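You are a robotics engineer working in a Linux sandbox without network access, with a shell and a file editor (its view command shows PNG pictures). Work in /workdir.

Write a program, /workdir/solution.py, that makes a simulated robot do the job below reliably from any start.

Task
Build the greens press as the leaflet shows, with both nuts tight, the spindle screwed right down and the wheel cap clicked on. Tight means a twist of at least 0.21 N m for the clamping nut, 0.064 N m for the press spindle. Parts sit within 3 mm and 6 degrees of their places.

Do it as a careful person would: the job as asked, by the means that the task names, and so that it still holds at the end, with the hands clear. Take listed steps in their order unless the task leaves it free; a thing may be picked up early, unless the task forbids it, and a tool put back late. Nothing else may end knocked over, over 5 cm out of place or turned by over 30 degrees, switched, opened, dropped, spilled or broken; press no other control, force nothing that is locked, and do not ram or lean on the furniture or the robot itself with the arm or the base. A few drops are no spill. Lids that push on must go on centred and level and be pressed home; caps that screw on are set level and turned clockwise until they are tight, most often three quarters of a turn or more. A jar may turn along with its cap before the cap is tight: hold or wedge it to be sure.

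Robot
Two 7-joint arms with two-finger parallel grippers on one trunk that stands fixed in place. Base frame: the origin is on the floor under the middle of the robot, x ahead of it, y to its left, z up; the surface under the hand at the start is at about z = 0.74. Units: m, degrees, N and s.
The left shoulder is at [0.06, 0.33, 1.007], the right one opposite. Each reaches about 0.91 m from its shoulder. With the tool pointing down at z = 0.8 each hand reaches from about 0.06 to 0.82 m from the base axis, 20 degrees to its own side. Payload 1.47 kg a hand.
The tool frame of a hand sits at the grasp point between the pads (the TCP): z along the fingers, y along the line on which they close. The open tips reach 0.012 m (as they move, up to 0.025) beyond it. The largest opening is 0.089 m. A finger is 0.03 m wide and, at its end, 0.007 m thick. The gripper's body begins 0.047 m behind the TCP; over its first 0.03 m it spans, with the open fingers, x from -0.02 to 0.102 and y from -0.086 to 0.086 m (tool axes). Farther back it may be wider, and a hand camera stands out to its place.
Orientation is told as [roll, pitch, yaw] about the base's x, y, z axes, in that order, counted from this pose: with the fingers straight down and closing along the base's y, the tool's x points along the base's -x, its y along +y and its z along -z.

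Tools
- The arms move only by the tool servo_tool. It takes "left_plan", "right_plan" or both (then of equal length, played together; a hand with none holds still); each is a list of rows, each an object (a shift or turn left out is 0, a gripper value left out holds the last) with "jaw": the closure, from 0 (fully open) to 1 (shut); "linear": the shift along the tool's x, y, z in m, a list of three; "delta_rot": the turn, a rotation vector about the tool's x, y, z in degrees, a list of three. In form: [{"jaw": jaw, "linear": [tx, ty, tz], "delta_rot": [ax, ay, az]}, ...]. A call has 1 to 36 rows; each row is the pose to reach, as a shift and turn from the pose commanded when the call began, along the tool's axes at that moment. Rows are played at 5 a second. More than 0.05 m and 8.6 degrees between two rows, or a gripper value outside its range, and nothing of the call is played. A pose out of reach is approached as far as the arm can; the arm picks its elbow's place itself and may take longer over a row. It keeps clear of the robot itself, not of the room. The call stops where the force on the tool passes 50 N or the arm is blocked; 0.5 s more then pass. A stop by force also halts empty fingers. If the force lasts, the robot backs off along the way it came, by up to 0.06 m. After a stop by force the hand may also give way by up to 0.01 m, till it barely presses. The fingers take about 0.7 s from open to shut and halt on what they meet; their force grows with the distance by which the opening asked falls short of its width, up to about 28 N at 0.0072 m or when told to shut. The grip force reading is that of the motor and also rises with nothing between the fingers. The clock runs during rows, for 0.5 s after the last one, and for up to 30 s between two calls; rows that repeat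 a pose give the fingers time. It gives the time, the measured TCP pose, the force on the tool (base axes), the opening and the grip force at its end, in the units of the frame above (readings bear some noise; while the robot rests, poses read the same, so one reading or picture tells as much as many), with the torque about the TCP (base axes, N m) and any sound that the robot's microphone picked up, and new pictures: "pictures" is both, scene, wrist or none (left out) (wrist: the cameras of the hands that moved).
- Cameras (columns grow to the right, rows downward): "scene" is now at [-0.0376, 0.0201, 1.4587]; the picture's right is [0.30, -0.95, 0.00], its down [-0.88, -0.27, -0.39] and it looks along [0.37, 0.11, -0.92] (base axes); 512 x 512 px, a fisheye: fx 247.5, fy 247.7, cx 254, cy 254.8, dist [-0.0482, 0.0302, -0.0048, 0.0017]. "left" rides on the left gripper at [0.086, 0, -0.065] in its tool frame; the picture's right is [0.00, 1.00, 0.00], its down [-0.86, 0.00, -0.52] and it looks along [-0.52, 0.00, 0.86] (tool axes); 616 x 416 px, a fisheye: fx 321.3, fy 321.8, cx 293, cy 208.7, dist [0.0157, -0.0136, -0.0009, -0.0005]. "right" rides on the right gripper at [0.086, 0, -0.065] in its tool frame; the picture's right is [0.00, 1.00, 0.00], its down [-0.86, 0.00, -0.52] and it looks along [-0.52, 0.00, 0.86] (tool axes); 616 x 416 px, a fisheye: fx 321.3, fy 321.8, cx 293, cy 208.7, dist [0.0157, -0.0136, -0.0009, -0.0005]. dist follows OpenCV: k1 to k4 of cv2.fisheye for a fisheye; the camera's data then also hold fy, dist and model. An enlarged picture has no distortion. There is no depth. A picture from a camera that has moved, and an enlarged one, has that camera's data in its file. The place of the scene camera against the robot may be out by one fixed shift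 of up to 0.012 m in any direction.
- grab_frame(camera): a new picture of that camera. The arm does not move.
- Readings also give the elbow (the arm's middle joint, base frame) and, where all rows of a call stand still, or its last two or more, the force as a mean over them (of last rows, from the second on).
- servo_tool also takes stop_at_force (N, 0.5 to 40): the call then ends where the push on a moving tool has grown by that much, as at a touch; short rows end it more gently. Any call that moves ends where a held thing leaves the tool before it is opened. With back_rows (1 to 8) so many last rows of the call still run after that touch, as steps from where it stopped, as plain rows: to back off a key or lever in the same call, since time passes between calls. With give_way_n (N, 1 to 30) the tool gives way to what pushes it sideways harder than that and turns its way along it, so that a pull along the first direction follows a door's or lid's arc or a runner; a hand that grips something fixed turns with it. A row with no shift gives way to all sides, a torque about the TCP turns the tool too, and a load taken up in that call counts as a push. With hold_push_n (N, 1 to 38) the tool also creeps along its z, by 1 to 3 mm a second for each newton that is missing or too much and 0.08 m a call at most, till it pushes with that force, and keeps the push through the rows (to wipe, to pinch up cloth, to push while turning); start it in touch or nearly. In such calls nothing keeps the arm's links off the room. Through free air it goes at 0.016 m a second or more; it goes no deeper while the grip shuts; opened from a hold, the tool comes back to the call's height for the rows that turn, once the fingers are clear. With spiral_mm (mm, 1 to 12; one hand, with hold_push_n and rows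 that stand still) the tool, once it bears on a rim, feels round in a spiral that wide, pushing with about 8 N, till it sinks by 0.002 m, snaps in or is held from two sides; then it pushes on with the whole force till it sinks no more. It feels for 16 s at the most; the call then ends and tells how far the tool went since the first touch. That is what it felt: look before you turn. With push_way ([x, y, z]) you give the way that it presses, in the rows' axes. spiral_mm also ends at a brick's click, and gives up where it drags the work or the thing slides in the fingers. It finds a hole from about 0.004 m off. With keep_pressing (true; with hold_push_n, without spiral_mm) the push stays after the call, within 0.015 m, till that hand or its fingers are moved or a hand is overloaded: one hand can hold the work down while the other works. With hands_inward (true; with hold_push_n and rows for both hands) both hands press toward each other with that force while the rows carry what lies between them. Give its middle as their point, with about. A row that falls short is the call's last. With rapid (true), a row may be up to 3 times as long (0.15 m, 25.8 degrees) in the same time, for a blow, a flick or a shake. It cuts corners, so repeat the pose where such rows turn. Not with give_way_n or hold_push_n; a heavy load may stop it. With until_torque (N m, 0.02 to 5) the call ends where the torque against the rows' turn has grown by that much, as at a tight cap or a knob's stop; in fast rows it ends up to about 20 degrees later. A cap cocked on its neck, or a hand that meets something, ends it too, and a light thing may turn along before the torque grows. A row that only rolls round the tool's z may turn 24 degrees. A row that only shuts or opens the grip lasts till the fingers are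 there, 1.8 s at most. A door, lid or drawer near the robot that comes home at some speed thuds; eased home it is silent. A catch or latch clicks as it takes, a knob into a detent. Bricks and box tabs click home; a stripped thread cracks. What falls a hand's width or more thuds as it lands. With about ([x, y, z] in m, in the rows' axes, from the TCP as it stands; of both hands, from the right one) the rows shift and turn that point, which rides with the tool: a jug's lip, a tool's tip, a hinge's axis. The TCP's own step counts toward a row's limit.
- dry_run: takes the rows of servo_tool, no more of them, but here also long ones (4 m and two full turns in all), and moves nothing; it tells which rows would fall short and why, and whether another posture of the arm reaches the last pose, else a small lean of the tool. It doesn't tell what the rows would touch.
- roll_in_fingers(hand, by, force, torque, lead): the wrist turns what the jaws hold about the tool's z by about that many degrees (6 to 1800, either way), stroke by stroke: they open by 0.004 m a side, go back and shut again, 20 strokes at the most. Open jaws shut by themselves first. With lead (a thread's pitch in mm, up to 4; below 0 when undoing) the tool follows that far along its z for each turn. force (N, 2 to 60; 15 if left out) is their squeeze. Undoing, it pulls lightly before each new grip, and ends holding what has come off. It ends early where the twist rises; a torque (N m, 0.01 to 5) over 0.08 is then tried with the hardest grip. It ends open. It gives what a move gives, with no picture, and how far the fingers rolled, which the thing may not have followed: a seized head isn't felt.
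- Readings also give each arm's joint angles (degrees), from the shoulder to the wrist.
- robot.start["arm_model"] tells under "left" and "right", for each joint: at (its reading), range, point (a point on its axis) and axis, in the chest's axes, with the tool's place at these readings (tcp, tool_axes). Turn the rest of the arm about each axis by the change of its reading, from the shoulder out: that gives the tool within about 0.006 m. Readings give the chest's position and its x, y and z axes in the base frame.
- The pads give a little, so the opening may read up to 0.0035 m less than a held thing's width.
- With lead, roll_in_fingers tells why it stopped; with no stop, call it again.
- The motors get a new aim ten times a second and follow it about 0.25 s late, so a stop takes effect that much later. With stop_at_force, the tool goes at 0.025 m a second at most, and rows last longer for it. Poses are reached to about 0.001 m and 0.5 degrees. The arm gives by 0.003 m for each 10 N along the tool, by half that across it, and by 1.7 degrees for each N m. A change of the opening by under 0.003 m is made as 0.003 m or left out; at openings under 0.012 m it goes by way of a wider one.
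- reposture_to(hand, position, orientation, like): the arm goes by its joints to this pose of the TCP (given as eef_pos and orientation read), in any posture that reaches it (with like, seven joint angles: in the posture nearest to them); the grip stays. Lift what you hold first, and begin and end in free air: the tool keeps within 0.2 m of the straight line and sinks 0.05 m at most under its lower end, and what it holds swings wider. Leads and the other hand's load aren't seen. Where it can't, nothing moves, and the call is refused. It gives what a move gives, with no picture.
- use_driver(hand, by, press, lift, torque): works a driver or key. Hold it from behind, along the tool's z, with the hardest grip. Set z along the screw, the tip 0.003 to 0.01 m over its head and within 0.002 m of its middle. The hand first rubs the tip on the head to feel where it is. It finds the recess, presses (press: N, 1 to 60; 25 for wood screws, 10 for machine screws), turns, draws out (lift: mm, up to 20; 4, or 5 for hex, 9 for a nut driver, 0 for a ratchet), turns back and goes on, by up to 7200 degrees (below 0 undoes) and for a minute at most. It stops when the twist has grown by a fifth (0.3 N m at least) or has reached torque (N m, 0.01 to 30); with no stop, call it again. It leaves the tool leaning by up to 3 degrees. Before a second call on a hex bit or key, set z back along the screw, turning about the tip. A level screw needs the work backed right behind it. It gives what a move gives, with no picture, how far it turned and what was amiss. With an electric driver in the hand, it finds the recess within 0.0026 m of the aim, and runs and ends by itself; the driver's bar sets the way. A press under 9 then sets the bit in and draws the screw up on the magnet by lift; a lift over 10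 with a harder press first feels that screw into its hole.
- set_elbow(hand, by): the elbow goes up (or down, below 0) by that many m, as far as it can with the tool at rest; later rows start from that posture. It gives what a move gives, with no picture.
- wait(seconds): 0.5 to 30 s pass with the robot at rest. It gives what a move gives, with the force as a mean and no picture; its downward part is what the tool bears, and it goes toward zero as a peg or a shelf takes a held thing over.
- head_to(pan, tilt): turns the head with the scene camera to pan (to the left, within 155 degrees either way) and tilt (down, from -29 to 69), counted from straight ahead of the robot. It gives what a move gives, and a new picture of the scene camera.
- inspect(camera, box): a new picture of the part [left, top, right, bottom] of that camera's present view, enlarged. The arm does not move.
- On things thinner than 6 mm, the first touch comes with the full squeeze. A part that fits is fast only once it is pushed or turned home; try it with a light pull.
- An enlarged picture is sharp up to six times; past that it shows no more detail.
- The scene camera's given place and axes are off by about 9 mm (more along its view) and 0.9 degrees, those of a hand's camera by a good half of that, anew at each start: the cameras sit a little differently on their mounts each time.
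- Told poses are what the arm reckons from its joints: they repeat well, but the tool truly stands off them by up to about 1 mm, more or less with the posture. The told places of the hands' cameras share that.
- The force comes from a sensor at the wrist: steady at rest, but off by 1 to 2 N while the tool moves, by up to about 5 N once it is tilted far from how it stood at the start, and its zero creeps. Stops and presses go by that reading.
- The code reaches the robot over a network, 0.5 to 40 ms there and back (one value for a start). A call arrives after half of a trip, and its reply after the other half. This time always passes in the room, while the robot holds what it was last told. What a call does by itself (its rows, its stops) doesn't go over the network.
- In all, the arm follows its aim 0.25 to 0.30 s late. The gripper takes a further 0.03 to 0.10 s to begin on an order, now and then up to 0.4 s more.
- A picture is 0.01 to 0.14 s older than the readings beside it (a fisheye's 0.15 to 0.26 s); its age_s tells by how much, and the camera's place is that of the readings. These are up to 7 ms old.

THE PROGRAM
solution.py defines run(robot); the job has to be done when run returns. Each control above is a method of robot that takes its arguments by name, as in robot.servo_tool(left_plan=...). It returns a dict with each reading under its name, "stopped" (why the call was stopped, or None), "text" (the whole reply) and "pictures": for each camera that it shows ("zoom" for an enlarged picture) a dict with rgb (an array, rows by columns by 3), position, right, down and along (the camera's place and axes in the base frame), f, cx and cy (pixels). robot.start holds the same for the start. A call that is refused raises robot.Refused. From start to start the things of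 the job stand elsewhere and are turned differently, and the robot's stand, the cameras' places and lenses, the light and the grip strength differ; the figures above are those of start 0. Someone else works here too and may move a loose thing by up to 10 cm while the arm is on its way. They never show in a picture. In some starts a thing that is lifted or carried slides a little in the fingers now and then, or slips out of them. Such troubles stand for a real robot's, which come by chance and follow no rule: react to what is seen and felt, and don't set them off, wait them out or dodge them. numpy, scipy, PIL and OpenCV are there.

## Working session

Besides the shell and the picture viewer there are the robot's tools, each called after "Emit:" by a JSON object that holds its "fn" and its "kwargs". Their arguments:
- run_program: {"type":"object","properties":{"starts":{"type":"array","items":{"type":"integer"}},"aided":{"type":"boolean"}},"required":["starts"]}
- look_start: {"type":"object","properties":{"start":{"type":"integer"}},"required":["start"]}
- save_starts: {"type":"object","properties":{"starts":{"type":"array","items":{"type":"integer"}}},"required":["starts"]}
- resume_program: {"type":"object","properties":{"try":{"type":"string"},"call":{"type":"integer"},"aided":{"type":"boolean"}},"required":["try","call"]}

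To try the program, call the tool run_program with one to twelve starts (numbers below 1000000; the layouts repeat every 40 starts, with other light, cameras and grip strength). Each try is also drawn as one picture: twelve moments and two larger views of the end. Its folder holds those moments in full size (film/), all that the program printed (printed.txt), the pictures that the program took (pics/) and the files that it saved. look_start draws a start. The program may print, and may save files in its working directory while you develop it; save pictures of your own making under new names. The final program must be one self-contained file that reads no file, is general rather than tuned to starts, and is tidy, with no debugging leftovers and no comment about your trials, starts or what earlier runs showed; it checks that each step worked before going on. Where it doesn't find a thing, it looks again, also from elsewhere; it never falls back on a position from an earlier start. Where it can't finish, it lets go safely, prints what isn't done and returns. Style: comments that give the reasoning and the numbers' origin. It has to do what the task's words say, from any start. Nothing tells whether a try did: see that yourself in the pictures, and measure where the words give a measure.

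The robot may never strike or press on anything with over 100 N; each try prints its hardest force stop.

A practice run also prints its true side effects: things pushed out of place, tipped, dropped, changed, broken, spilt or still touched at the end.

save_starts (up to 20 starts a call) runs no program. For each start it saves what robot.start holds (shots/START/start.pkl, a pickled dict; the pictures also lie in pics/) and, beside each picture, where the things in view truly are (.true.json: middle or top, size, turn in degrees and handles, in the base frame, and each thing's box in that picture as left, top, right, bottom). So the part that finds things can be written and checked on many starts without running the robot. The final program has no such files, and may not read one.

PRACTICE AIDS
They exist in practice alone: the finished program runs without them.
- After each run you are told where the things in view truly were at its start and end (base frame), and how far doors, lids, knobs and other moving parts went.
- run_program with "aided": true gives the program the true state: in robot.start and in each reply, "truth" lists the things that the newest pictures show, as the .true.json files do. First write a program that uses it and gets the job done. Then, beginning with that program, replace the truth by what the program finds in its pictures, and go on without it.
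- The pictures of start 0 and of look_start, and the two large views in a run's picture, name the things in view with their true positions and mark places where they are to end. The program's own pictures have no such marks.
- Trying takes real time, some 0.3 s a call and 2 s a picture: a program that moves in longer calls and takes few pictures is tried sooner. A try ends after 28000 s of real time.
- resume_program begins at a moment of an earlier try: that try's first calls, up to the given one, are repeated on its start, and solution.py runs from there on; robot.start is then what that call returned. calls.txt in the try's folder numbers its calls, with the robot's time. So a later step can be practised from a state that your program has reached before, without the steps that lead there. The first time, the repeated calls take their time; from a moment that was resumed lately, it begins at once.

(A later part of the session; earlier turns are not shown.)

```bash
cd /workdir; cat src/p5_arm.py src/p6_plan.py
```

```text
# --------------------------------------------------------------------------
# The arms
# --------------------------------------------------------------------------

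OPEN = 0.089            # the largest opening
FLIP = turn("X", 180)   # from upright axes to those of a tool that points down
UPPER_ARM, FOREARM, FLANGE = 0.298, 0.351, 0.247      # from the arm model; the last is behind the TCP
REACH = 0.92            # from a shoulder to the fingertips
SHORTEST, LONGEST = 0.26, 0.642     # shoulder to wrist: folded and stretched, with a reserve
MOST_ROLL = 110         # of the forearm; beyond that the wrist would rather bend backward, and wind up
MARGIN = 0.02           # kept from everything on the way; the arm cuts corners by half of that
CRUISE = TABLE + 0.16   # an empty hand goes above any loose part, in case one has been moved


class Trouble(Exception):
    """A step went wrong; it may be tried again."""


class Hindrance(Trouble):
    """The hand didn't get where it was sent; something may have been moved into its way."""


def hand_pose(position, camera_way, tilt=0.0, roll=0.0):
    """A tool pose, told by the bearing from the fingers to the hand camera.

    A positive tilt swings the fingers toward that bearing, which lifts the camera."""
    return shift(*position) @ turn("ZYX", camera_way, -tilt, roll) @ FLIP


class Arm:
    def __init__(self, robot, side):
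        self.robot, self.side = robot, side
        self.sign = 1 if side == "left" else -1
        self.shoulder = np.array([0.06, 0.33 * self.sign, 1.007])
        self.heard = []                         # the sounds that came with its moves
        self.read(robot.start)
        self.lens = View(robot.start["pictures"][side])
        self.mount = inverse(self.pose) @ self.lens.told
        self.fix = np.eye(4)                    # from the told camera pose to the true one
        self.table_hue = None                   # as this camera sees it
        self.misses = []                        # the poses in which something went wrong
        self.load, self.grip = None, None       # the thing held, and its pose in the tool's frame
        self.found = None                       # how it lay before, on the origin
        self.held_width = 0.0                   # the opening when it was gripped
        self.grip_support = 0.0                 # how well a picture then matched that pose

    def read(self, reply):
        """Take in the readings of a reply. Returns why the arm stopped early, if it did."""
        roll, pitch, yaw = reply[self.side + "_orientation"]
        self.pose = (shift(*reply[self.side + "_eef_pos"]) @ turn("ZYX", yaw, pitch, roll)
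                     @ turn("Y", 180))
        self.width = reply[self.side + "_width"]
        self.force = np.array(reply[self.side + "_contact_force"])
        self.joints = np.array(reply[self.side + "_joint angles"])
        self.reply = reply
        self.heard += [line for line in reply["text"].splitlines() if line.startswith("heard")]
        return reply["stopped"]

    # ---- reach

    def wrist(self, pose):
        """The wrist's centre: 76 mm inward of the flange (from the arm model)."""
        along = pose[:3, 2]
        flange = pose[:3, 3] - FLANGE * along
        inward = -heading(self.outward(flange))
        inward -= along * np.dot(inward, along)
        return flange + 0.076 * inward / (np.linalg.norm(inward) + 1e-9)

    def outward(self, point):
        return bearing(np.asarray(point) - self.shoulder)

    def stretch(self, pose):
        return float(np.linalg.norm(self.wrist(pose) - self.shoulder))

    def in_reach(self, pose):
        """The pose, with the fingers swung outward by a few degrees if the arm is too short otherwise."""
        axis = heading(self.outward(pose[:3, 3]) - 90)
        leaned = (frame(pose[:3, 3], (small(np.r_[0, 0, 0, axis * angle]) @ pose)[:3, :3])
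                  for angle in range(10))
        return next((pose for pose in leaned if self.stretch(pose) < LONGEST), pose)

    def wrist_joints(self, pose):
        """How far the forearm rolls, the wrist bends and the hand twists, with the elbow up."""
        span = self.wrist(pose) - self.shoulder
        stretch = np.linalg.norm(span)
        # The forearm's axis dips under the line from shoulder to wrist: by the law of cosines,
        # and by 0.22 rad more since the elbow is offset from that axis.
        cosine = (stretch ** 2 + FOREARM ** 2 - UPPER_ARM ** 2) / (2 * stretch * FOREARM)
        dip = 0.22 + np.arccos(min(1, cosine))
        forearm = turn("ZY", bearing(span), np.degrees(dip - np.arcsin(span[2] / stretch)))[:3, :3]
        ahead, aside, up = pose[:3, 2] @ forearm
        bend = np.degrees(np.arccos(ahead))
        if bend < 15:       # an almost straight wrist does without the roll, as the elbow gives way
            return 0, bend, abs(bearing(forearm[:, 2] @ pose[:3, :3]))
        return abs(bearing((-up, aside))), bend, abs(bearing(forearm[:, 0] @ pose[:3, :3]))

    def strain(self, pose):
        """How awkward a pose is, from about 0 (easy) to 3; infinite if it is out of reach."""
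        stretch = self.stretch(pose)
        # Close in, the wrist would meet the trunk; further across, the other shoulder.
        ahead, aside, _ = carry(pose, (0, 0, -FLANGE))
        if not SHORTEST < stretch < LONGEST or ahead < 0.15 + 0.3 * max(0, -aside * self.sign):
            return np.inf
        roll, bend, twist = self.wrist_joints(pose)
        if roll > MOST_ROLL or twist > 150:     # the joints end at 175 degrees, and the elbow may stand aside
            return np.inf
        return (twist / 150) ** 2 + max(0, stretch - 0.59) / 0.04 + max(0, 20 - bend) / 40

    def cost(self, pose):
        """The strain, plus a penalty for a hand that doesn't point down."""
        _, tilt, roll = np.abs(self.angles(pose))
        return np.inf if max(tilt, roll) > 75 else self.strain(pose) + tilt / 70 + roll / 30

    def failures(self, pose):
        """How often things went wrong within 15 mm and 30 degrees of this pose, at any height."""
        return sum(apart(pose, miss) < 15 * MM and np.abs(pose - miss)[:3, :3].max() < 0.5
                   for miss in self.misses)

    def failed(self, pose, what):
        """The trouble to raise; next time another way is preferred."""
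        self.misses.append(pose)
        return Hindrance(what)

    def bulk(self):
        """The hand as it is now, in the terms that `balls` takes."""
        return (self.width,) if self.load is None else (self.width, self.load.shape, self.grip)

    def balls(self, pose, opening, shape=None, grip=None):
        """Balls that fill the hand, the forearm and the load, in the base frame."""
        wrist = self.wrist(pose)
        parts = [carry_balls(pose, hand_balls(opening)),
                 [(*wrist + (self.shoulder - wrist) * share, 0.06) for share in (0, 0.15, 0.3, 0.45)]]
        if shape is not None:
            parts.append(np.c_[carry(pose @ grip, shape.body), np.zeros(len(shape.body))])
        return np.vstack(parts)

    # ---- paths

    def angles(self, pose):
        """Camera bearing, tilt and roll. The last joint is at mid range with the
        camera pointing outward, so the bearing is counted from there."""
        axes, middle = pose @ FLIP, self.outward(pose[:3, 3])
        tilt, roll = np.degrees([np.arcsin(np.clip(axes[2, 0], -1, 1)), np.arctan2(axes[2, 1], axes[2, 2])])
        return np.array([middle + wrap(bearing(axes[:3, 0]) - middle), tilt, roll])

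    def line(self, start, end, step=0.03):
        """Rows from one pose to another; a row may be 50 mm and 8.6 degrees long."""
        a, b = self.angles(start), self.angles(end)
        count = int(max(1, np.ceil(np.linalg.norm(end[:3, 3] - start[:3, 3]) / step),
                        np.ceil(np.abs(b - a).sum() / 7)))
        return [hand_pose(start[:3, 3] + (end[:3, 3] - start[:3, 3]) * i / count,
                          *(a + (b - a) * i / count)) for i in range(1, count + 1)]

    def raised(self, pose, things, margin, *hand):
        """The pose lifted until the hand (opening, load, grip) is clear of everything."""
        balls, lift = self.balls(pose, *hand), 0.0
        while (gap := clearance(balls + (0, 0, lift, 0), things)) < margin:
            lift += max(margin - gap, 4 * MM)
        return shift(z=lift) @ pose

    def route(self, goal, things, *hand):
        """Rows that lead to the goal over whatever is in the way, or None.

        Far out the arm can neither rise nor turn much, so it may draw in first. And a tilted
        hand may have to point down while it turns, or the forearm would roll over."""
        def drawn_in(pose, limit, most):
            excess = np.linalg.norm((pose[:3, 3] - self.shoulder)[:2]) - limit
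            way, *slopes = self.angles(pose)
            return hand_pose(pose[:3, 3] - max(0, excess) * heading(self.outward(pose[:3, 3])),
                             way, *np.clip(slopes, -most, most))

        for limit, most in product((1.0, 0.66, 0.58, 0.5, 0.42), (90, 10)):
            stops = [self.pose, drawn_in(self.pose, limit, most), drawn_in(goal, limit, most), goal]
            path = [self.pose] + [pose for a, b in zip(stops, stops[1:]) if not np.allclose(a, b)
                                 for pose in self.line(a, b)]
            gone = np.r_[0, np.cumsum([apart(a, b) for a, b in zip(path, path[1:])])]
            left, first, last = gone[-1] - gone, self.pose[2, 3], goal[2, 3]
            if len(hand) > 1:       # a load goes low, so that it comes to no harm if it falls
                level = np.max([first - gone, last - left, np.full(len(path), min(first, last))], axis=0)
            else:
                level = np.maximum(np.linspace(first, last, len(path)),
                                   np.minimum(np.minimum(first + gone, last + left), CRUISE))
            path = [shift(z=z - pose[2, 3]) @ pose for z, pose in zip(level, path)]
            lifts = np.array([self.raised(pose, things, MARGIN, *hand)[2, 3] for pose in path]) - level
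            # Be up one row before each obstacle, and don't dive between two of them.
            needs = maximum_filter1d(np.where(lifts > 0, level + lifts, 0), 3)
            level = np.maximum(level, np.minimum(np.maximum.accumulate(needs),
                                                 np.maximum.accumulate(needs[::-1])[::-1]))
            path = [self.in_reach(shift(z=z - pose[2, 3]) @ pose) for z, pose in zip(level, path)]
            path = [self.pose, *path, goal]
            rows = [pose for a, b in zip(path, path[1:]) if not np.allclose(a, b, atol=1e-5)
                    for pose in self.line(a, b, 0.04)]
            if all(self.stretch(pose) < LONGEST + 4 * MM
                   and (most < 90 or self.wrist_joints(pose)[0] < MOST_ROLL + 5) for pose in rows):
                return rows + [goal]
        return None

    # ---- moving

    def play(self, poses, opening=None, **options):
        """Run through these poses. Returns why the arm stopped early, if it did.

        Rows are counted from the measured pose, so that no error is carried along."""
        while poses:
            steps = []
            for pose in poses[:36]:     # a call takes 36 rows, and turns of under half a circle
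                steps.append(as_step(inverse(self.pose) @ pose))
                if np.linalg.norm(steps[-1][3:]) > 150:
                    break
            rows = [{"linear": s[:3].tolist(), "delta_rot": s[3:].tolist()} for s in steps]
            if opening is not None:
                rows[0]["jaw"] = float(np.clip(1 - opening / OPEN, 0, 1))
            if stopped := self.read(self.robot.servo_tool(**{self.side + "_plan": rows}, **options)):
                return stopped
            last, poses = poses[len(rows) - 1], poses[len(rows):]
            miss = np.abs(as_step(inverse(last) @ self.pose))
            if poses and (miss[:3].max() > 5 * MM or miss[3:].sum() > 1.5):
                return "the arm fell short"
        return None

    def move(self, target, step=0.03, **options):
        rows = self.line(self.pose, target, step)
        return self.play(rows + rows[-1:], **options)

    def set_jaws(self, opening):
        self.play([self.pose], opening)

    def push(self, force, **options):
        """Press straight down with this force."""
        return self.play([self.pose] * 5, hold_push_n=force, push_way=(-self.pose[2, :3]).tolist(), **options)

    def holds(self, pinch):
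        """Whether the opening fits this grip; the pads give by up to 3.5 mm."""
        return max(pinch.width - 4.5 * MM, 0.5 * MM) < self.width < pinch.width + pinch.play + 4 * MM

    def lost_load(self):
        return self.width < self.held_width - 3 * MM

    def travel(self, goal, things, opening=None):
        """Go to a pose in free air, over whatever stands between."""
        hand = (max(self.width, opening or 0), *self.bulk()[1:])
        rows = self.route(goal, [thing for thing in things if thing is not self.load], *hand)
        if rows is None:
            raise self.failed(goal, f"the {self.side} hand finds no way")
        stopped = self.play(rows, opening)
        if not stopped and np.linalg.norm(self.pose[:3, 3] - goal[:3, 3]) > 2 * MM:
            stopped = self.move(goal)
        if self.load is not None and self.lost_load():
            raise Trouble(f"the {self.load.shape.name} has slipped out")
        if stopped or np.linalg.norm(self.pose[:3, 3] - goal[:3, 3]) > 5 * MM:
            raise self.failed(goal, f"the {self.side} hand didn't arrive: {stopped}")
        # The elbow drifts sideways as the hand turns, and in the end a shoulder joint would run out.
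        if abs(self.joints[2]) > 40:
            self.read(self.robot.set_elbow(hand=self.side, by=0.2))

    def twisted(self):
        """Whether the shoulder has flipped over, which leaves its joints close to their ends."""
        return abs(self.joints[2]) > 80

    def untwist(self):
        """Go to the same pose with the elbow up and the shoulder's joints near their middles."""
        self.read(self.robot.reposture_to(
            hand=self.side, position=self.reply[self.side + "_eef_pos"],
            orientation=self.reply[self.side + "_orientation"], like=[0, 25, 0, 85, 0, 80, 0]))

    def unwind(self):
        """Roll the last joint to the middle of its range; a pure roll may take 24 degrees a row."""
        angle = self.joints[6] * self.sign
        count = int(abs(angle) / 20) + 1
        self.play([self.pose @ turn("Z", angle * (i + 1) / count) for i in range(count)])

    # ---- seeing

    def view(self, picture):
        return View(picture, self.fix, carry_balls(self.pose, hand_balls(self.width)))

    def settle(self):
        """A picture is a quarter of a second old, and then the arm was still up to 1 mm short."""
        self.read(self.robot.wait(seconds=0.5))

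    def picture(self):
        self.settle()
        return self.view(self.robot.grab_frame(camera=self.side)["pictures"][self.side])

    def close_up(self, points, margin):
        """A picture of these points and a margin round them, enlarged as far as they fit into it."""
        self.lens.pose = self.pose @ self.mount @ self.fix
        pixels = self.lens.pixels(points)
        size = np.array(self.lens.rgb.shape[1::-1])
        low, high = np.clip(pixels.min(0), 0, size), np.clip(pixels.max(0), 0, size)
        # A sixfold enlargement is the most that adds detail.
        half = max((high - low).max() / 2 + margin * self.lens.scale(points.mean(0)), size[0] / 12)
        if half > 0.45 * size[1]:
            return self.picture()
        middle = np.clip((low + high) / 2, half, size - half)
        box = [int(v) for v in np.r_[middle - half, middle + half]]
        self.settle()
        return self.view(self.robot.inspect(camera=self.side, box=box)["pictures"]["zoom"])


# --------------------------------------------------------------------------
# Choosing how to hold a part
# --------------------------------------------------------------------------

PAD = 15 * MM           # half the width of a finger
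SLANTS = (0, 10, 20, 30, 40, 50, -15, -30)      # of the fingers against a part that stays upright
SLANTS_TO_FIT = (0, 10, 20, 30, -15, -30)       # a steep hand is surer when it has to push
ANY_SLANT = range(-120, 121, 10)


class Grasp:
    """One way for an arm to hold a part. `hold` is the tool's pose in the part's frame."""

    def __init__(self, arm, thing, pinch, spin, slant, roomy):
        self.arm, self.thing, self.pinch, self.spin, self.roomy = arm, thing, pinch, spin, roomy
        self.opening = pinch.width + pinch.play + (16 if roomy else 8) * MM
        # Slanted pads reach down only with a corner, so a low part is taken near that corner.
        tool, tip = hand_pose((0, 0, 0), 0, slant), tip_length(pinch.width)
        aside = -np.clip(slant / 30, -1, 1) * max(0, PAD - 1.2 * pinch.bite) * (abs(slant) < 55)
        contact = carry(tool, (aside, 0, tip - pinch.bite))
        lowest = carry(tool, [(-PAD, 0, tip), (PAD, 0, tip)])[:, 2].min()
        self.hold = (turn("Z", spin) @ pinch.base
                     @ shift(pinch.at[0] - contact[0], pinch.at[1], pinch.low - lowest) @ tool)
        self.pose = thing.pose @ self.hold
        self.clear = None

    def cost(self):
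        lopsided, shallow = abs(self.pinch.at[0]) / 0.05, max(0, 1 - self.pinch.bite / 0.008)
        return (self.arm.cost(self.pose) + self.arm.failures(self.pose)
                + lopsided + shallow + (0 if self.roomy else 0.5))

    def fits(self, things):
        """Whether the hand has room here, open and shut, and can rise from here with the part."""
        if self.clear is None:
            wide, shut = (self.arm.balls(self.pose, width) for width in (self.opening, self.pinch.width))
            both = np.vstack([wide, shut])
            both[both[:, 3] > 20 * MM, 3] += (10 if self.roomy else 0) * MM     # all but the fingers
            hand = self.pinch.width, self.thing.shape, inverse(self.hold)
            self.clear = (all(clearance(wide + (0, 0, rise, 0), [self.thing]) > 0.5 * MM
                              and clearance(both + (0, 0, rise, 0), things) > 0.5 * MM
                              for rise in (0, 0.02, 0.04, 0.07, 0.1))
                          and np.isfinite(self.arm.strain(self.arm.raised(self.pose, things, MARGIN, *hand))))
        return self.clear


def plan_move(part, goal, arms, things, slants):
    """The easiest pair of grasps (pick, place) that takes a part to the goal pose, or None."""
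    shape, there = part.shape, Thing(part.shape, goal)
    things = [thing for thing in things if thing is not part]
    upright = lean(part.pose) < 20 and lean(goal) < 20
    pairs = []
    pinches = shape.pinches[:1] if upright and shape in (SPINDLE, SLEEVE) else shape.pinches
    for arm, pinch, roomy in product(arms, pinches, (True, False)):
        for slant in (0,) if lean(pinch.base) else slants if upright else ANY_SLANT:
            picks, places = ([(cost, grasp) for spin in pinch.spins if np.isfinite(
                cost := (grasp := Grasp(arm, thing, pinch, spin, slant, roomy)).cost())]
                for thing in (part, there))
            # The part's symmetry lets it be put down turned by any multiple of its period.
            period = max(1, shape.period)
            pairs += [(a + b, pick, place) for (a, pick), (b, place) in product(picks, places)
                      if (pick.spin - place.spin) % period == 0]
    pairs.sort(key=lambda pair: pair[0])
    return next(((pick, place) for _, pick, place in pairs if pick.fits(things) and place.fits(things)), None)


def plan_transfer(part, spots, arms, things):
    """The grasp that takes a part to one of these spots, and the pose in which it ends; or None."""
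    for spot in spots:
        if moves := plan_move(part, spot, arms, things, SLANTS):
            return moves[0], moves[1].pose @ inverse(moves[0].hold)
    # What can't be stood up from where it lies is laid down nearer, pointing a better way.
    for spot in spots:
        options = []
        for rest, yaw in product((*part.shape.rests, *part.shape.falls), range(0, 360, 45)):
            between = Thing(part.shape, spot @ turn("Z", yaw) @ rest)
            if (20 < lean(rest) < 160 and between.gap(things) > 0.01
                    and (then := plan_move(between, spot, arms, things, SLANTS))
                    and (first := plan_move(part, between.pose, arms, things, SLANTS))):
                options.append(first + then)
        if options:
            pick, place, *_ = min(options, key=lambda grasps: sum(grasp.cost() for grasp in grasps))
            return pick, place.pose @ inverse(pick.hold)
    return None


def way_back(shape):
    """The shift by which the fingers draw back from a part that is to fall over."""
    return shift(z=-0.04 - 1.4 * shape.radius)


def any_pinches(part):
    """Grips for a part that none of its own can get at: across any bit of it, from any side."""
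    points = sorted(part.points()[:12], key=lambda point: np.linalg.norm(point - part.middle()))[:4]
    floor = part.foot()[2] + 1.5 * MM
    return [Pinch(8, 0, 5, every=360, play=play,
                  base=inverse(part.pose) @ standing(x, y, max(z - 8 * MM, floor), way))
            for (x, y, z), way, play in product(points, range(0, 360, 20), (20, 45))]


def plan_tumble(part, pinches, spots, arms, things):
    """The grasp that turns an overturned part furthest toward upright, and where to let it go; or None.

    So close to the table the hand can turn by little more than a right angle. That is enough:
    let go a few mm up, the part drops onto its side or its foot, whichever is nearer.
    A slender part wouldn't stay up, so it is only laid down elsewhere."""
    shape, options = part.shape, []
    wanted = lean(shape.rests[0] if shape is SPINDLE else part.pose if shape is SLEEVE else np.eye(4))
    slopes = np.array(list(product(range(-35, 76, 10), (0, -20, 20, -35, 35))))      # tilt and roll
    tools = np.array([hand_pose((0, 0, 0), 0, *slope) for slope in slopes])
    awkward = np.abs(slopes - (20, 0)) @ (1 / 70, 1 / 30)
    for arm, pinch, slant, roomy in product(arms, pinches, range(-30, 71, 10), (True, False)):
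        balls = hand_balls(pinch.width)
        lowest = (tools[:, 2, :3] @ balls[:, :3].T - balls[:, 3]).min(axis=1)
        for spin in pinch.spins:
            pick = Grasp(arm, part, pinch, spin, slant, roomy)
            if np.isfinite(cost := pick.cost()):
                # For each slope of the hand: how the part leans, and how far it is from the table.
                up = (tools @ inverse(pick.hold))[:, 2]
                leans = np.degrees(np.arccos(np.clip(up[:, 2], -1, 1)))
                drops = np.maximum(0, (up[:, :3] @ shape.rims.T).min(axis=1) + up[:, 3] - lowest + 2 * MM)
                costs = np.maximum(10, np.abs(leans - wanted)) / 15 + drops / (4 * MM) + awkward
                options += [(cost + costs[i], pick, tools[i], drops[i]) for i in np.argsort(costs)[:3]]
    for _, pick, tool, drop in sorted(options, key=lambda option: option[0]):
        if pick.fits(things):
            arm, foot = pick.arm, Thing(shape, tool @ inverse(pick.hold)).foot()
            poses = [spot @ standing(0, 0, drop, way) @ shift(*-foot) @ tool
                     for spot in spots for way in range(0, 360, 20)]
            for pose in sorted(poses, key=lambda pose: arm.cost(pose) + arm.failures(pose)):
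                end = Thing(shape, pose @ inverse(pick.hold))
                if all(np.isfinite(arm.cost(stop)) and clearance(arm.balls(stop, pick.opening), things) > 0
                       for stop in (pose, pose @ way_back(shape))) and end.gap(things) > 0.01:
                    return pick, end.pose
    return None
```

```bash
cd /workdir; cat dev/h_base.py dev/h_job.py dev/h_lim.py dev/h_drop.py dev/mk.sh dev/ed.py dev/lg.sh; sed -n 1,200p src/p2_shapes.py
```

```text
# ---------------- dev harness
import pickle,time,os,traceback,sys
np.set_printoptions(precision=4,suppress=True,linewidth=200)
_print=print
def print(*a,**k):
    with open('log.txt','a') as f: _print(*a,file=f)
def say(*a): _print(*a); print(*a)
STEP_T=[time.time()]; STEP_LIMIT=1e9
class Spy:
    def __init__(s,r,verbose=0): s.r=r; s.start=r.start; s.Refused=r.Refused; s.n=0; s.verbose=verbose; s.jmax=np.zeros(7); s.truth=None
    def __getattr__(s,name):
        f=getattr(s.r,name)
        def g(**k):
            if time.time()-STEP_T[0]>STEP_LIMIT: say('STEP TIMEOUT'); raise KeyboardInterrupt
            rep=f(**k); s.n+=1
            if rep.get('truth'): s.truth=rep['truth']
            for side in ('left','right'):
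                if side+'_joint angles' in rep: s.jmax=np.maximum(s.jmax,np.abs(rep[side+'_joint angles']))
            if name not in ('grab_frame','inspect','wait','set_elbow') and (s.verbose or rep.get('stopped') or 'reach' in rep['text'] or 'hold_push_n' in k or name!='servo_tool'):
                side=k.get('hand') or ('left' if 'left_plan' in k else 'right')
                extra=[l for l in rep['text'].split('\n') if not l.startswith(('left_','right_','t:','chest','head pan','left joints allow','right joints allow'))]
                print('   #%d %s %s'%(s.n,name[:5],side[0]),{a:b for a,b in k.items() if 'plan' not in a and a not in('push_way','hand')},'z%.1f'%((rep.get(side+'_eef_pos',[0,0,TABLE])[2]-TABLE)*1e3),'F',rep.get(side+'_contact_force'),'w',rep.get(side+'_width'),' | '.join(extra).replace('the commanded pose now lies on the row\'s line, as far along as the tool got','').replace('the force on the tool changed by as much as was asked','FORCE').replace('hand out of reach, approached as far as the arm can','SHORT')[:330],rep.get(side+'_joint angles') if 'reach' in rep['text'] else '')
            return rep
        return g
PICS=[0]
def draw(view,items,name):
    im=view.rgb.copy()
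    for shape,pose in items:
        p,w=view.edges(shape,pose)
        if not len(p): continue
        px,n=view.outline(inverse(view.pose)@pose,p,w); off,cl=view.nearest_edges(px,n,3)
        for q,o,c in zip(px,off,cl): cv2.circle(im,(int(q[0]*16),int(q[1]*16)),16,(0,255,0) if c>.2 and abs(o)<1.5 else (255,0,255),-1,cv2.LINE_AA,4)
    PICS[0]+=1; cv2.putText(im,'%d %s'%(PICS[0],name),(4,18),0,.6,(255,255,0),2)
    cv2.imwrite('o%03d.jpg'%PICS[0],im[...,::-1])
def packv(v): return {k:x for k,x in v.__dict__.items() if k not in('tone','colours','hidden_by','open')}
def unpackv(d):
    v=View.__new__(View); v.__dict__.update(d); v.tone=cv2.GaussianBlur(np.log(v.rgb.astype(np.float32)+30),(0,0),.8); v.hidden_by=[]
    v.correct(inverse(v.told)@v.pose); return v
SHAPES={v.name:v for v in list(globals().values()) if isinstance(v,Shape) and v is not SQUARED_SPINDLE}
LOOKS=[]; CALL=None
def mm(a,b):
    d=np.r_[(a[:3,3]-b[:3,3])*1e3,Rotation.from_matrix(a[:3,:3]@b[:3,:3].T).as_rotvec(degrees=True)]
    return '[%.1f %.1f %.1f|%.1f %.1f %.1f]'%tuple(d)
_measure=Workplace.measure
def measure(self,views,thing,*a,**k):
    pose,sup=_measure(self,views,thing,*a,**k); who=sys._getframe(1).f_code.co_name
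    for view in views:
        draw(view,[(thing.shape,pose)],who+' %.2f'%sup)
        LOOKS.append((PICS[0],who,packv(view),thing.shape.name,thing.pose,pose,sup,[(t.shape.name,t.pose) for t in view.hidden_by]))
    print('  o%d %s %s %s %.2f'%(PICS[0],who,thing.shape.name.split()[-1],mm(pose,thing.pose),sup))
    return pose,sup
Workplace.measure=measure
_feel=Workplace.feel_load
def feel(self,arm,view):
    g=arm.pose@arm.grip; r=_feel(self,arm,view)
    if r: print('    SLID',mm(arm.pose@arm.grip,g),'%.2f w%.1f'%(arm.grip_support,arm.width*1e3)); draw(view,[(arm.load.shape,arm.load.pose)],'slid')
    return r
Workplace.feel_load=feel
_cal=calibrate
def calibrate(views,thing,span):
    r=_cal(views,thing,span); print('  cal',thing.shape.name,as_step(r[0]),mm(r[1],thing.pose),r[2]); return r
def save_state(w,tag,extra=None):
    d=dict(n=w.robot.n,things=[(t.shape.name,t.pose,t in w.loose) for t in w.things],fix=[a.fix for a in w.arms],aim=[a.table_hue for a in w.arms],strays=[s.name for s in w.strays],rounds=w.rounds,extra=extra,
           load=[(w.things.index(a.load),a.grip,a.held_width,a.grip_support) if a.load is not None else None for a in w.arms],mount=[a.mount for a in w.arms],lens=[packv(a.lens) for a in w.arms])
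    pickle.dump(d,open('state_%s.pkl'%tag,'wb')); print('STATE',tag,'call',w.robot.n)
    if w.survey is not None and not os.path.exists('survey.pkl'): pickle.dump([packv(v) for v in w.survey.views],open('survey.pkl','wb'))
def load_state(cls,robot,folder,tag):
    d=pickle.load(open('/workdir/runs/%s/state_%s.pkl'%(folder,tag),'rb'))
    st=dict(robot.start); st['pictures']=pickle.load(open('/workdir/shots/0/start.pkl','rb'))['pictures']
    if 'left_eef_pos' not in st: st.update({k:v for k,v in robot.wait(seconds=.5).items() if k!='pictures'}); d['n']+=1
    robot.start=st; w=cls(robot); robot.n=CALL or d["n"]
    w.things=[Thing(SHAPES[n],p) for n,p,_ in d['things']]; w.loose=[t for t,(_,_,l) in zip(w.things,d['things']) if l]
    for a,f,aim,l,m,le in zip(w.arms,d['fix'],d['aim'],d['load'],d['mount'],d['lens']):
        a.fix,a.mount,a.lens,a.table_hue=f,m,unpackv(le),aim
        if l: a.load,a.grip,a.held_width,a.grip_support=w.things[l[0]],*l[1:]
    w.survey=Survey([unpackv(v) for v in pickle.load(open('/workdir/runs/%s/survey.pkl'%folder,'rb'))])
    w.strays={SHAPES[n] for n in d.get('strays',())}; w.rounds=d.get('rounds',0)
    for a in w.arms:
        if a.table_hue is None: a.table_hue=np.median([v.table_hue() for v in w.survey.views],axis=0)
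    return w,d['extra']

RESUME=None      # (folder, tag)
STOP_AFTER=None
_run=run
T0=time.time()
def save_press(w,tag):
    save_state(w,tag,[w.things.index(t) for t in w.fitted])
    if w.survey is not None: pickle.dump([packv(v) for v in w.survey.views],open('survey%d.pkl'%w.rounds,'wb')) if not os.path.exists('survey%d.pkl'%w.rounds) else None
_fit_part=Press.fit_part
def fit_part(self,step):
    i=STEPS.index(step); print('=== step',i,step.shape.name,'t%.0f'%(time.time()-T0),'call',self.robot.n)
    _fit_part(self,step); save_press(self,'%d'%i); STEP_T[0]=time.time()
    if STOP_AFTER==i: raise KeyboardInterrupt
Press.fit_part=fit_part
_take_stock=Press.take_stock
def take_stock(self):
    if RESUME: return
    _take_stock(self); save_press(self,'s')
    if STOP_AFTER=='s': raise KeyboardInterrupt
Press.take_stock=take_stock
_pick_out=Workplace.pick_out
def pick_out(self,shape,hints,least):
    if not os.path.exists('survey%d.pkl'%self.rounds): pickle.dump([packv(v) for v in self.survey.views],open('survey%d.pkl'%self.rounds,'wb'))
    n=len(self.things); _pick_out(self,shape,hints,least)
    t=self.things[n] if len(self.things)>n else None
    print('  found',shape.name,(t.pose[:3,3].round(3),round(lean(t.pose)),round(bearing(t.pose[:3,2] if lean(t.pose)>5 else t.pose[:3,0]))) if t else None,' '.join('%.2f'%s for s in DET[0][:3]))
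Workplace.pick_out=pick_out
DET=[[]]; _detect=Survey.detect
def detect(self,*a):
    r=_detect(self,*a); DET[0]=[s for s,_ in r]; return r
Survey.detect=detect
def pp(p): return '(%.3f %.3f z%.0f lean%.0f b%.0f)'%(p[0,3],p[1,3],(p[2,3]-TABLE)*1e3,lean(p),bearing(p[:3,2] if 5<lean(p)<175 else p[:3,0]))
def pm(t): m=t.middle(); return '(%.3f %.3f z%.0f lean%.0f b%.0f)'%(m[0],m[1],(m[2]-TABLE)*1e3,lean(t.pose),bearing(t.pose[:3,2] if 5<lean(t.pose)<175 else t.pose[:3,0]))
def tru(w,shape,near):
    t=w.robot.truth or []; t=t.get('things',[]) if isinstance(t,dict) else t
    t=[x for x in t if x['name']==shape.name]
    if not t: return ''
    x=min(t,key=lambda x:np.linalg.norm(np.array(x['centre'])-near))
    return 'TRUE (%.3f %.3f z%.0f tilt%s yaw%s)'%(x['centre'][0],x['centre'][1],(x['centre'][2]-TABLE)*1e3,x['tilt'],x['yaw'])
_sight=Workplace.sight
def sight(self,g):
    print(' pick',g.thing.shape.name,g.arm.side,pm(g.thing),g.arm.angles(g.pose).round(),'w%.0f'%(g.pinch.width*1e3),'roomy' if g.roomy else 'tight','t%.0f'%(time.time()-T0),'call',self.robot.n)
    r=_sight(self,g)
    if not r: print('   not as expected',pm(g.thing))
    return r
Workplace.sight=sight
_sd=Workplace.set_down
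def set_down(self,arm,spot,opening,tumble=False):
    print(' set down',pp(spot),arm.angles(spot@inverse(arm.grip)).round(),'TUMBLE' if tumble else ''); return _sd(self,arm,spot,opening,tumble)
Workplace.set_down=set_down
_bc=Workplace.bring_closer
def bring_closer(self,part,seat,arm):
    if lean(part.pose)>1 and part.shape is not SPINDLE: save_press(self,'c%d'%self.robot.n)
    return _bc(self,part,seat,arm)
Workplace.bring_closer=bring_closer
EXAMS=[]; _identify=identify; WP=[None]
def identify(views,shape,foot,hue,others):
    t=time.time(); r,sup=_identify(views,shape,foot,hue,others)
    for v in views: draw(v,[(shape,r)],'ident %s %.2f'%(shape.name,sup))
    tr=tru(WP[0],shape,foot)
    pickle.dump((shape.name,foot,hue,r,tr,[packv(v) for v in views],[(t.shape.name,t.pose) for t in others]),open('exam%03d.pkl'%PICS[0],'wb'))
    print('  o%d IDENT %s at %s -> %.2f'%(PICS[0],shape.name.split()[1],foot.round(3),sup),pm(Thing(shape,r)),tr,'%.0fs'%(time.time()-t)); return r,sup
_ex=Workplace.examine
def examine(self,part,least):
    WP[0]=self; r=_ex(self,part,least)
    if not r: print('   examine: no')
    return r
Workplace.examine=examine
_wd=Workplace.detect
def wdetect(self,shape,hints):
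    t=time.time(); r=_wd(self,shape,hints)
    if shape in self.strays:
        save_press(self,'h%d'%self.rounds)
        print('  HUNT',shape.name,'%.0fs'%(time.time()-t),'round',self.rounds,' '.join('%.2f%s'%(s,pm(x)) for s,x in r[:5]))
    return r
Workplace.detect=wdetect
DROP=0.0; DROP_ONLY=None; DROPS=[0]; MAXDROPS=99
RNG=np.random.default_rng()
_play=Arm.play
def play(self,poses,opening=None,**k):
    if (self.load is not None and sys._getframe(1).f_code.co_name=='travel' and len(poses)>2 and DROPS[0]<MAXDROPS and RNG.random()<DROP
            and (DROP_ONLY is None or self.load.shape.name in DROP_ONLY) and sys._getframe(4).f_code.co_name not in ('put_aside',) and self.load.shape.name not in DROPPED[-2:]):
        n=int(RNG.integers(1,min(13,len(poses)))); name=self.load.shape.name; DROPPED.append(name); DROPS[0]+=1
        rows=[as_step(inverse(self.pose)@p) for p in poses[:n+2]]
        rows=[{'linear':s[:3].tolist(),'delta_rot':s[3:].tolist()} for s in rows]; rows[n-1]['jaw']=float(np.clip(1-(self.width+.012)/OPEN,0,1))
        self.read(self.robot.servo_tool(**{self.side+'_plan':rows}))
        print('DROP',name,'row',n,pm(Thing(self.load.shape,self.pose@self.grip)))
        self.robot.wait(seconds=1); _play(self,[self.pose],0); return 'test drop'
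    return _play(self,poses,opening,**k)
DROPPED=[]
Arm.play=play
_ls=Press.locate_stand
def locate_stand(self):
    _ls(self); p=self.fitted[0].pose; print('  stand',p[:2,3],'%.2f'%bearing(p[:3,0]))
Press.locate_stand=locate_stand
_ft=Press.feel_top
def feel_top(self,part,seat,force=0):
    r=_ft(self,part,seat,force); print('  top',part.shape.name,'%.1f (seat %.1f)'%(r*1e3,(seat[2,3]-TABLE)*1e3)); return r
Press.feel_top=feel_top
_bring=Press.bring
def bring(self,step,goal):
    p=_bring(self,step,goal); print('  off',mm(p.pose,goal)); return p
Press.bring=bring
_fit=fit
def fit(views,shape,guess,*a):
    r=_fit(views,shape,guess,*a)
    if shape is SQUARED_SPINDLE and len(views)==2:
        for v in views: draw(v,[(shape,r[0])],'square')
        print('  o%d square z%.1f yaw %.1f %.2f'%(PICS[0],(r[0][2,3]-TABLE)*1e3,bearing(r[0][:3,0]),r[1]))
    return r
_T=Trouble.__init__
def _tr(self,*a): _T(self,*a); say('TROUBLE',*a)
Trouble.__init__=_tr
def run(robot):
    global Press,STEPS
    robot=Spy(robot); box=[]
    try:
        if RESUME:
            w,ex=load_state(Press,robot,*RESUME); w.fitted=[w.things[i] for i in ex]
            if len(ex)>16: w.fitted[16].shape=SQUARED_SPINDLE
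            n=max(0,len(ex)-1)
            w.insist(w.take_stock)
            for step in STEPS[n:]: w.insist(w.fit_part,step)
            w.insist(w.hands_off)
        else: _run(robot)
    except KeyboardInterrupt: pass
    except Exception: say(traceback.format_exc())
    say('calls',robot.n,'t%.0f'%(time.time()-T0),'jmax',robot.jmax.round()); pickle.dump(LOOKS,open('looks.pkl','wb'))
STEP_LIMIT=2500

DROP=0.16; STEP_LIMIT=1500
#!/bin/bash
# builds solution.py from the parts, plus an optional harness
cd /workdir; cat src/p*.py "$@" > solution.py; python3 -m py_compile solution.py
def _p(f): return f if '/' in f else '/workdir/src/%s.py'%f
def sub(f,a,b,n=1):
    f=_p(f); s=open(f).read(); assert s.count(a)>=1,(f,a); open(f,'w').write(s.replace(a,b) if n==0 else s.replace(a,b,n))
def between(f,a,b,new):
    f=_p(f); s=open(f).read(); i=s.index(a); j=s.index(b,i); open(f,'w').write(s[:i]+new+s[j:])
#!/bin/bash
# filtered log of a run
grep -v "found\|STATE\|Mishap\| cal \|repos\|examine: no" /workdir/runs/$1/log.txt | cut -c1-${2:-170}
# --------------------------------------------------------------------------
# Shapes. The same models serve to find a part in a picture and to keep the
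# hand clear of it.
# --------------------------------------------------------------------------

class Solid:
    """A section swept along z. All sizes are given in mm.

    The section is a point (which gives round things), a box with the half
    sides `box`, or a six-lobed star. `profile` lists (z, growth): the section
    grows outward by that much at that height, which also makes chamfers.
    A solid that isn't `drawn` is only an obstacle; it may `slant` along x."""

    def __init__(self, profile, box=None, lobes=0.0, at=(0, 0), hole=False, drawn=True, slant=0.0):
        self.z, self.grow = np.array(profile, float).T * MM
        self.box = None if box is None else np.array(box) * MM
        self.lobes, self.at = lobes * MM, np.array(at) * MM
        self.hole, self.drawn, self.slant = hole, drawn, slant

    def distance(self, points):
        """Roughly the distance of points from the surface; negative inside."""
        z = points[..., 2]
        x, y = points[..., 0] - self.at[0] - self.slant * z, points[..., 1] - self.at[1]
        if self.box is not None:
            side = np.maximum(np.abs(x) - self.box[0], np.abs(y) - self.box[1])
        else:
            side = np.hypot(x, y)
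            if self.lobes:
                side = side - self.lobes * np.cos(6 * np.arctan2(y, x))
        side = side - np.interp(z, self.z, self.grow)
        # A hole is open at each end that lies in an outer face.
        if not (self.hole and self.z[0] < MM):
            side = np.maximum(side, self.z[0] - z)
        return side if self.hole else np.maximum(side, z - self.z[-1])

    def scatter(self):
        """Random points in and about the solid, one in 8 cubic mm."""
        half = self.grow.max() + (np.full(2, self.lobes) if self.box is None else self.box)
        low, high = np.r_[self.at - half, self.z[0]], np.r_[self.at + half, self.z[-1]]
        return np.random.default_rng(0).uniform(low, high, (int(np.prod(high - low) / 8e-9), 3))

    def curves(self, eye, spacing):
        """Its edges and its outline as seen from `eye`, as lines of points."""
        def line(a, b):
            return np.linspace(a, b, max(3, int(np.linalg.norm(np.subtract(b, a)) / spacing)))

        centre = np.r_[self.at, 0.0]
        signs = np.array([(1, 1), (-1, 1), (-1, -1), (1, -1), (1, 1)])
        rings = list(zip(self.z, self.grow))
        for z, grow in rings:
            if self.box is not None:
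                corners = np.c_[signs * (self.box + grow), np.full(5, z)] + centre
                yield from (line(a, b) for a, b in zip(corners, corners[1:]))
            elif grow > 0:
                angle = np.linspace(0, 2 * np.pi, max(16, int(2 * np.pi * grow / spacing)))
                r = grow + self.lobes * np.cos(6 * angle)
                yield np.c_[r * np.cos(angle), r * np.sin(angle), np.full(len(r), z)] + centre
        to_eye = (eye - centre)[:2]
        for (z0, r0), (z1, r1) in zip(rings, rings[1:]):
            if z1 - z0 < 3 * MM or self.lobes or self.hole:
                continue
            if self.box is not None:
                for sign in signs[:4]:
                    yield line(np.r_[sign * (self.box + r0), z0],
                               np.r_[sign * (self.box + r1), z1]) + centre
            elif np.linalg.norm(to_eye) > max(r0, r1):
                opening = np.degrees(np.arccos(r0 / np.linalg.norm(to_eye)))
                for sign in (-1, 1):
                    way = heading(bearing(to_eye) + sign * opening)
                    yield line(way * r0 + (0, 0, z0), way * r1 + (0, 0, z1)) + centre


class Shape:
    """A thing made of solids, with its origin in the middle of its underside.

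    period: the turn about z after which it is the same again; 0 if it is round.
    rests: the poses, counted from the table top, in which it is laid out.
    pinches: the places where it may be gripped.
    falls, rescues: further poses in which it may land if it is dropped, and grips for those."""

    def __init__(self, name, colour, period, solids, rests=(np.eye(4),), pinches=(), falls=(), rescues=()):
        self.name, self.colour, self.period, self.solids = name, colour, period, solids
        self.rests, self.pinches, self.falls, self.rescues = rests, pinches, falls, rescues
        full = [s for s in solids if not s.hole]
        self.height = max(s.z[-1] for s in full)
        self.radius = max(np.linalg.norm(np.abs(s.at) + s.box + s.grow.max()) if s.box is not None
                          else np.linalg.norm(s.at) + s.grow.max() + s.lobes for s in full)
        # Points inside it: they stand for its bulk, and a picture shows its colour there.
        cloud = np.vstack([s.scatter() for s in full if s.drawn])
        self.body = np.random.default_rng(0).permutation(cloud[self.distance(cloud) < 0])[:300]
        self.flip = shift(z=self.height) @ turn("X", 180)
        self.reversible = self.distance(carry(self.flip, self.body)).max() < 0.6 * MM
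        # The points on which it may rest.
        self.rims = np.vstack([(0, 0, 0), (0, 0, self.height),
                               *(curve for s in full for curve in s.curves(np.zeros(3), 5 * MM))])

    def yaws(self, pose, step):
        """Turns about the vertical that move its ends by `step`, until it looks the same again."""
        level = abs(pose[2, 2]) > 0.99
        size = self.radius if level else max(self.radius, self.height / 2)
        return np.arange(0, max(1, self.period) if level else 360, np.clip(np.degrees(step / size), 3, 20))

    def distance(self, points):
        result = np.inf
        for solid in self.solids:       # a hole cuts the solids listed before it
            own = solid.distance(points)
            result = np.maximum(result, -own) if solid.hole else np.minimum(result, own)
        return result

    def hides(self, points, eye):
        """Which points (in the shape's frame) the shape hides from the eye."""
        rays = eye - points
        length = np.linalg.norm(rays, axis=1, keepdims=True)
        rays = rays / length
        # Only the stretch of each ray within the shape's bounding ball is walked.
        middle, ball = (0, 0, self.height / 2), np.hypot(self.radius, self.height / 2)
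        nearest = np.sum((middle - points) * rays, axis=1, keepdims=True)
        half = np.sqrt(np.maximum(0, ball ** 2 + nearest ** 2 - np.sum(
            (middle - points) ** 2, axis=1, keepdims=True)))
        first, last = np.clip(nearest - half, 0, length), np.clip(nearest + half, 0, length)
        hidden = (last > first)[:, 0]
        if hidden.any():
            steps = (first + (last - first) * np.linspace(0.06, 1, 50) ** 2)[hidden]
            walked = points[hidden, None] + rays[hidden, None] * steps[..., None]
            hidden[hidden] = (self.distance(walked) < -0.08 * MM).any(axis=1)
        return hidden

    def edges(self, eye, spacing):
        """Points on the edges that the eye sees, and the edges' directions."""
        curves = [c for s in self.solids if s.drawn for c in s.curves(eye, spacing)]
        points = np.vstack([(c[1:] + c[:-1]) / 2 for c in curves])
        ways = np.vstack([np.diff(c, axis=0) for c in curves])
        keep = (np.abs(self.distance(points)) < 0.3 * MM) & ~self.hides(points, eye)
        return points[keep], ways[keep] / np.linalg.norm(ways[keep], axis=1, keepdims=True)


def barrel(radius, z0, z1, chamfer=0.0, **more):
    """A cylinder whose upper edge is chamfered."""
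    top = [(z1 - chamfer, radius), (z1, radius - chamfer)] if chamfer else [(z1, radius)]
    return Solid([(z0, radius)] + top, **more)


def brick(length, width, z0, z1, **more):
    return Solid([(z0, 0), (z1, 0)], box=(length / 2, width / 2), **more)


def bore(radius, z0, z1, chamfer=0.0, **more):
    """A round hole. It overshoots a little so that it leaves no skin."""
    return barrel(radius, z0 - 0.1, z1 + 0.1, -chamfer, hole=True, **more)


def slot(side, z0, z1):
    return brick(side, side, z0 - 0.1, z1 + 0.1, hole=True)


class Pinch:
    """A grip across `width` on the line through (x, y), closing along y. All in mm.

    The tips stay above the height `low`, and the part lies `bite` deep between the
    pads. This is told in the frame `base`, in which the hand comes from above.
    The grip can be repeated every `every` degrees round the part's axis. A part
    that is gripped haphazardly may be wider by `play`."""

    def __init__(self, width, low, bite, x=0, y=0, every=15, base=np.eye(4), play=0):
        self.width, self.low, self.bite, self.at = width * MM, low * MM, bite * MM, (x * MM, y * MM)
        self.spins, self.base, self.play = range(0, 360, every), base, play * MM


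def lying(height, tip=90.0, middle=0.0):
    """A part tipped over by `tip` degrees; the point `middle` mm up its axis is `height` mm high."""
    return shift(z=height * MM) @ turn("Y", tip) @ shift(z=-middle * MM)


def by_rim(thickness, middle, radius):
    """Grips on the edge of a disc that stands on it; `middle` mm up the axis is half its thickness."""
    return [Pinch(thickness, radius - 10, 8, base=shift(z=middle * MM) @ turn("XZ", 90, way))
            for way in (0, 180)]


def squat(width, height, waist, every=15, spin=0, reversible=False, falls=()):
    """How a small part may land, on its side or its head, and the grips for that."""
    side, head = lying(width / 2, 90, waist) @ turn("Z", spin), lying(height, 180)
    rescues = [Pinch(across, low, width / 2 - low, every=every, base=inverse(side) @ turn("Z", way))
               for way, across in ((0, width), (90, height), (180, width), (270, height))
               for low in (1.5, width / 2 - 6)]
    if reversible:
        return {"falls": [side], "rescues": rescues}
    rescues.append(Pinch(width, 1.5, 5, every=every, base=head))
    return {"falls": [side, head, *falls], "rescues": rescues}


# The sizes (mm) were measured in enlarged pictures of the parts.
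ROD_X = 105
STAND = Shape("press stand", "metal", 180, [
    brick(260, 170, 0, 10),
    *[Solid([(10, 5), (160, 5), (161, 4), (180, 4), (181, 3)], at=(x, 0)) for x in (-ROD_X, ROD_X)],
    *[Solid([(10, 5), (12, 5), (20, 0.5)], at=(x, y))
      for x in (-57.8, 57.8) for y in (-57.8, 57.8)]])
# A flat pad bridges a curved wall, so these 3 mm walls grip like 4.6 mm ones.
# The fingertips stay well off the dish's floor; touching it, they would drag the dish as they open.
```

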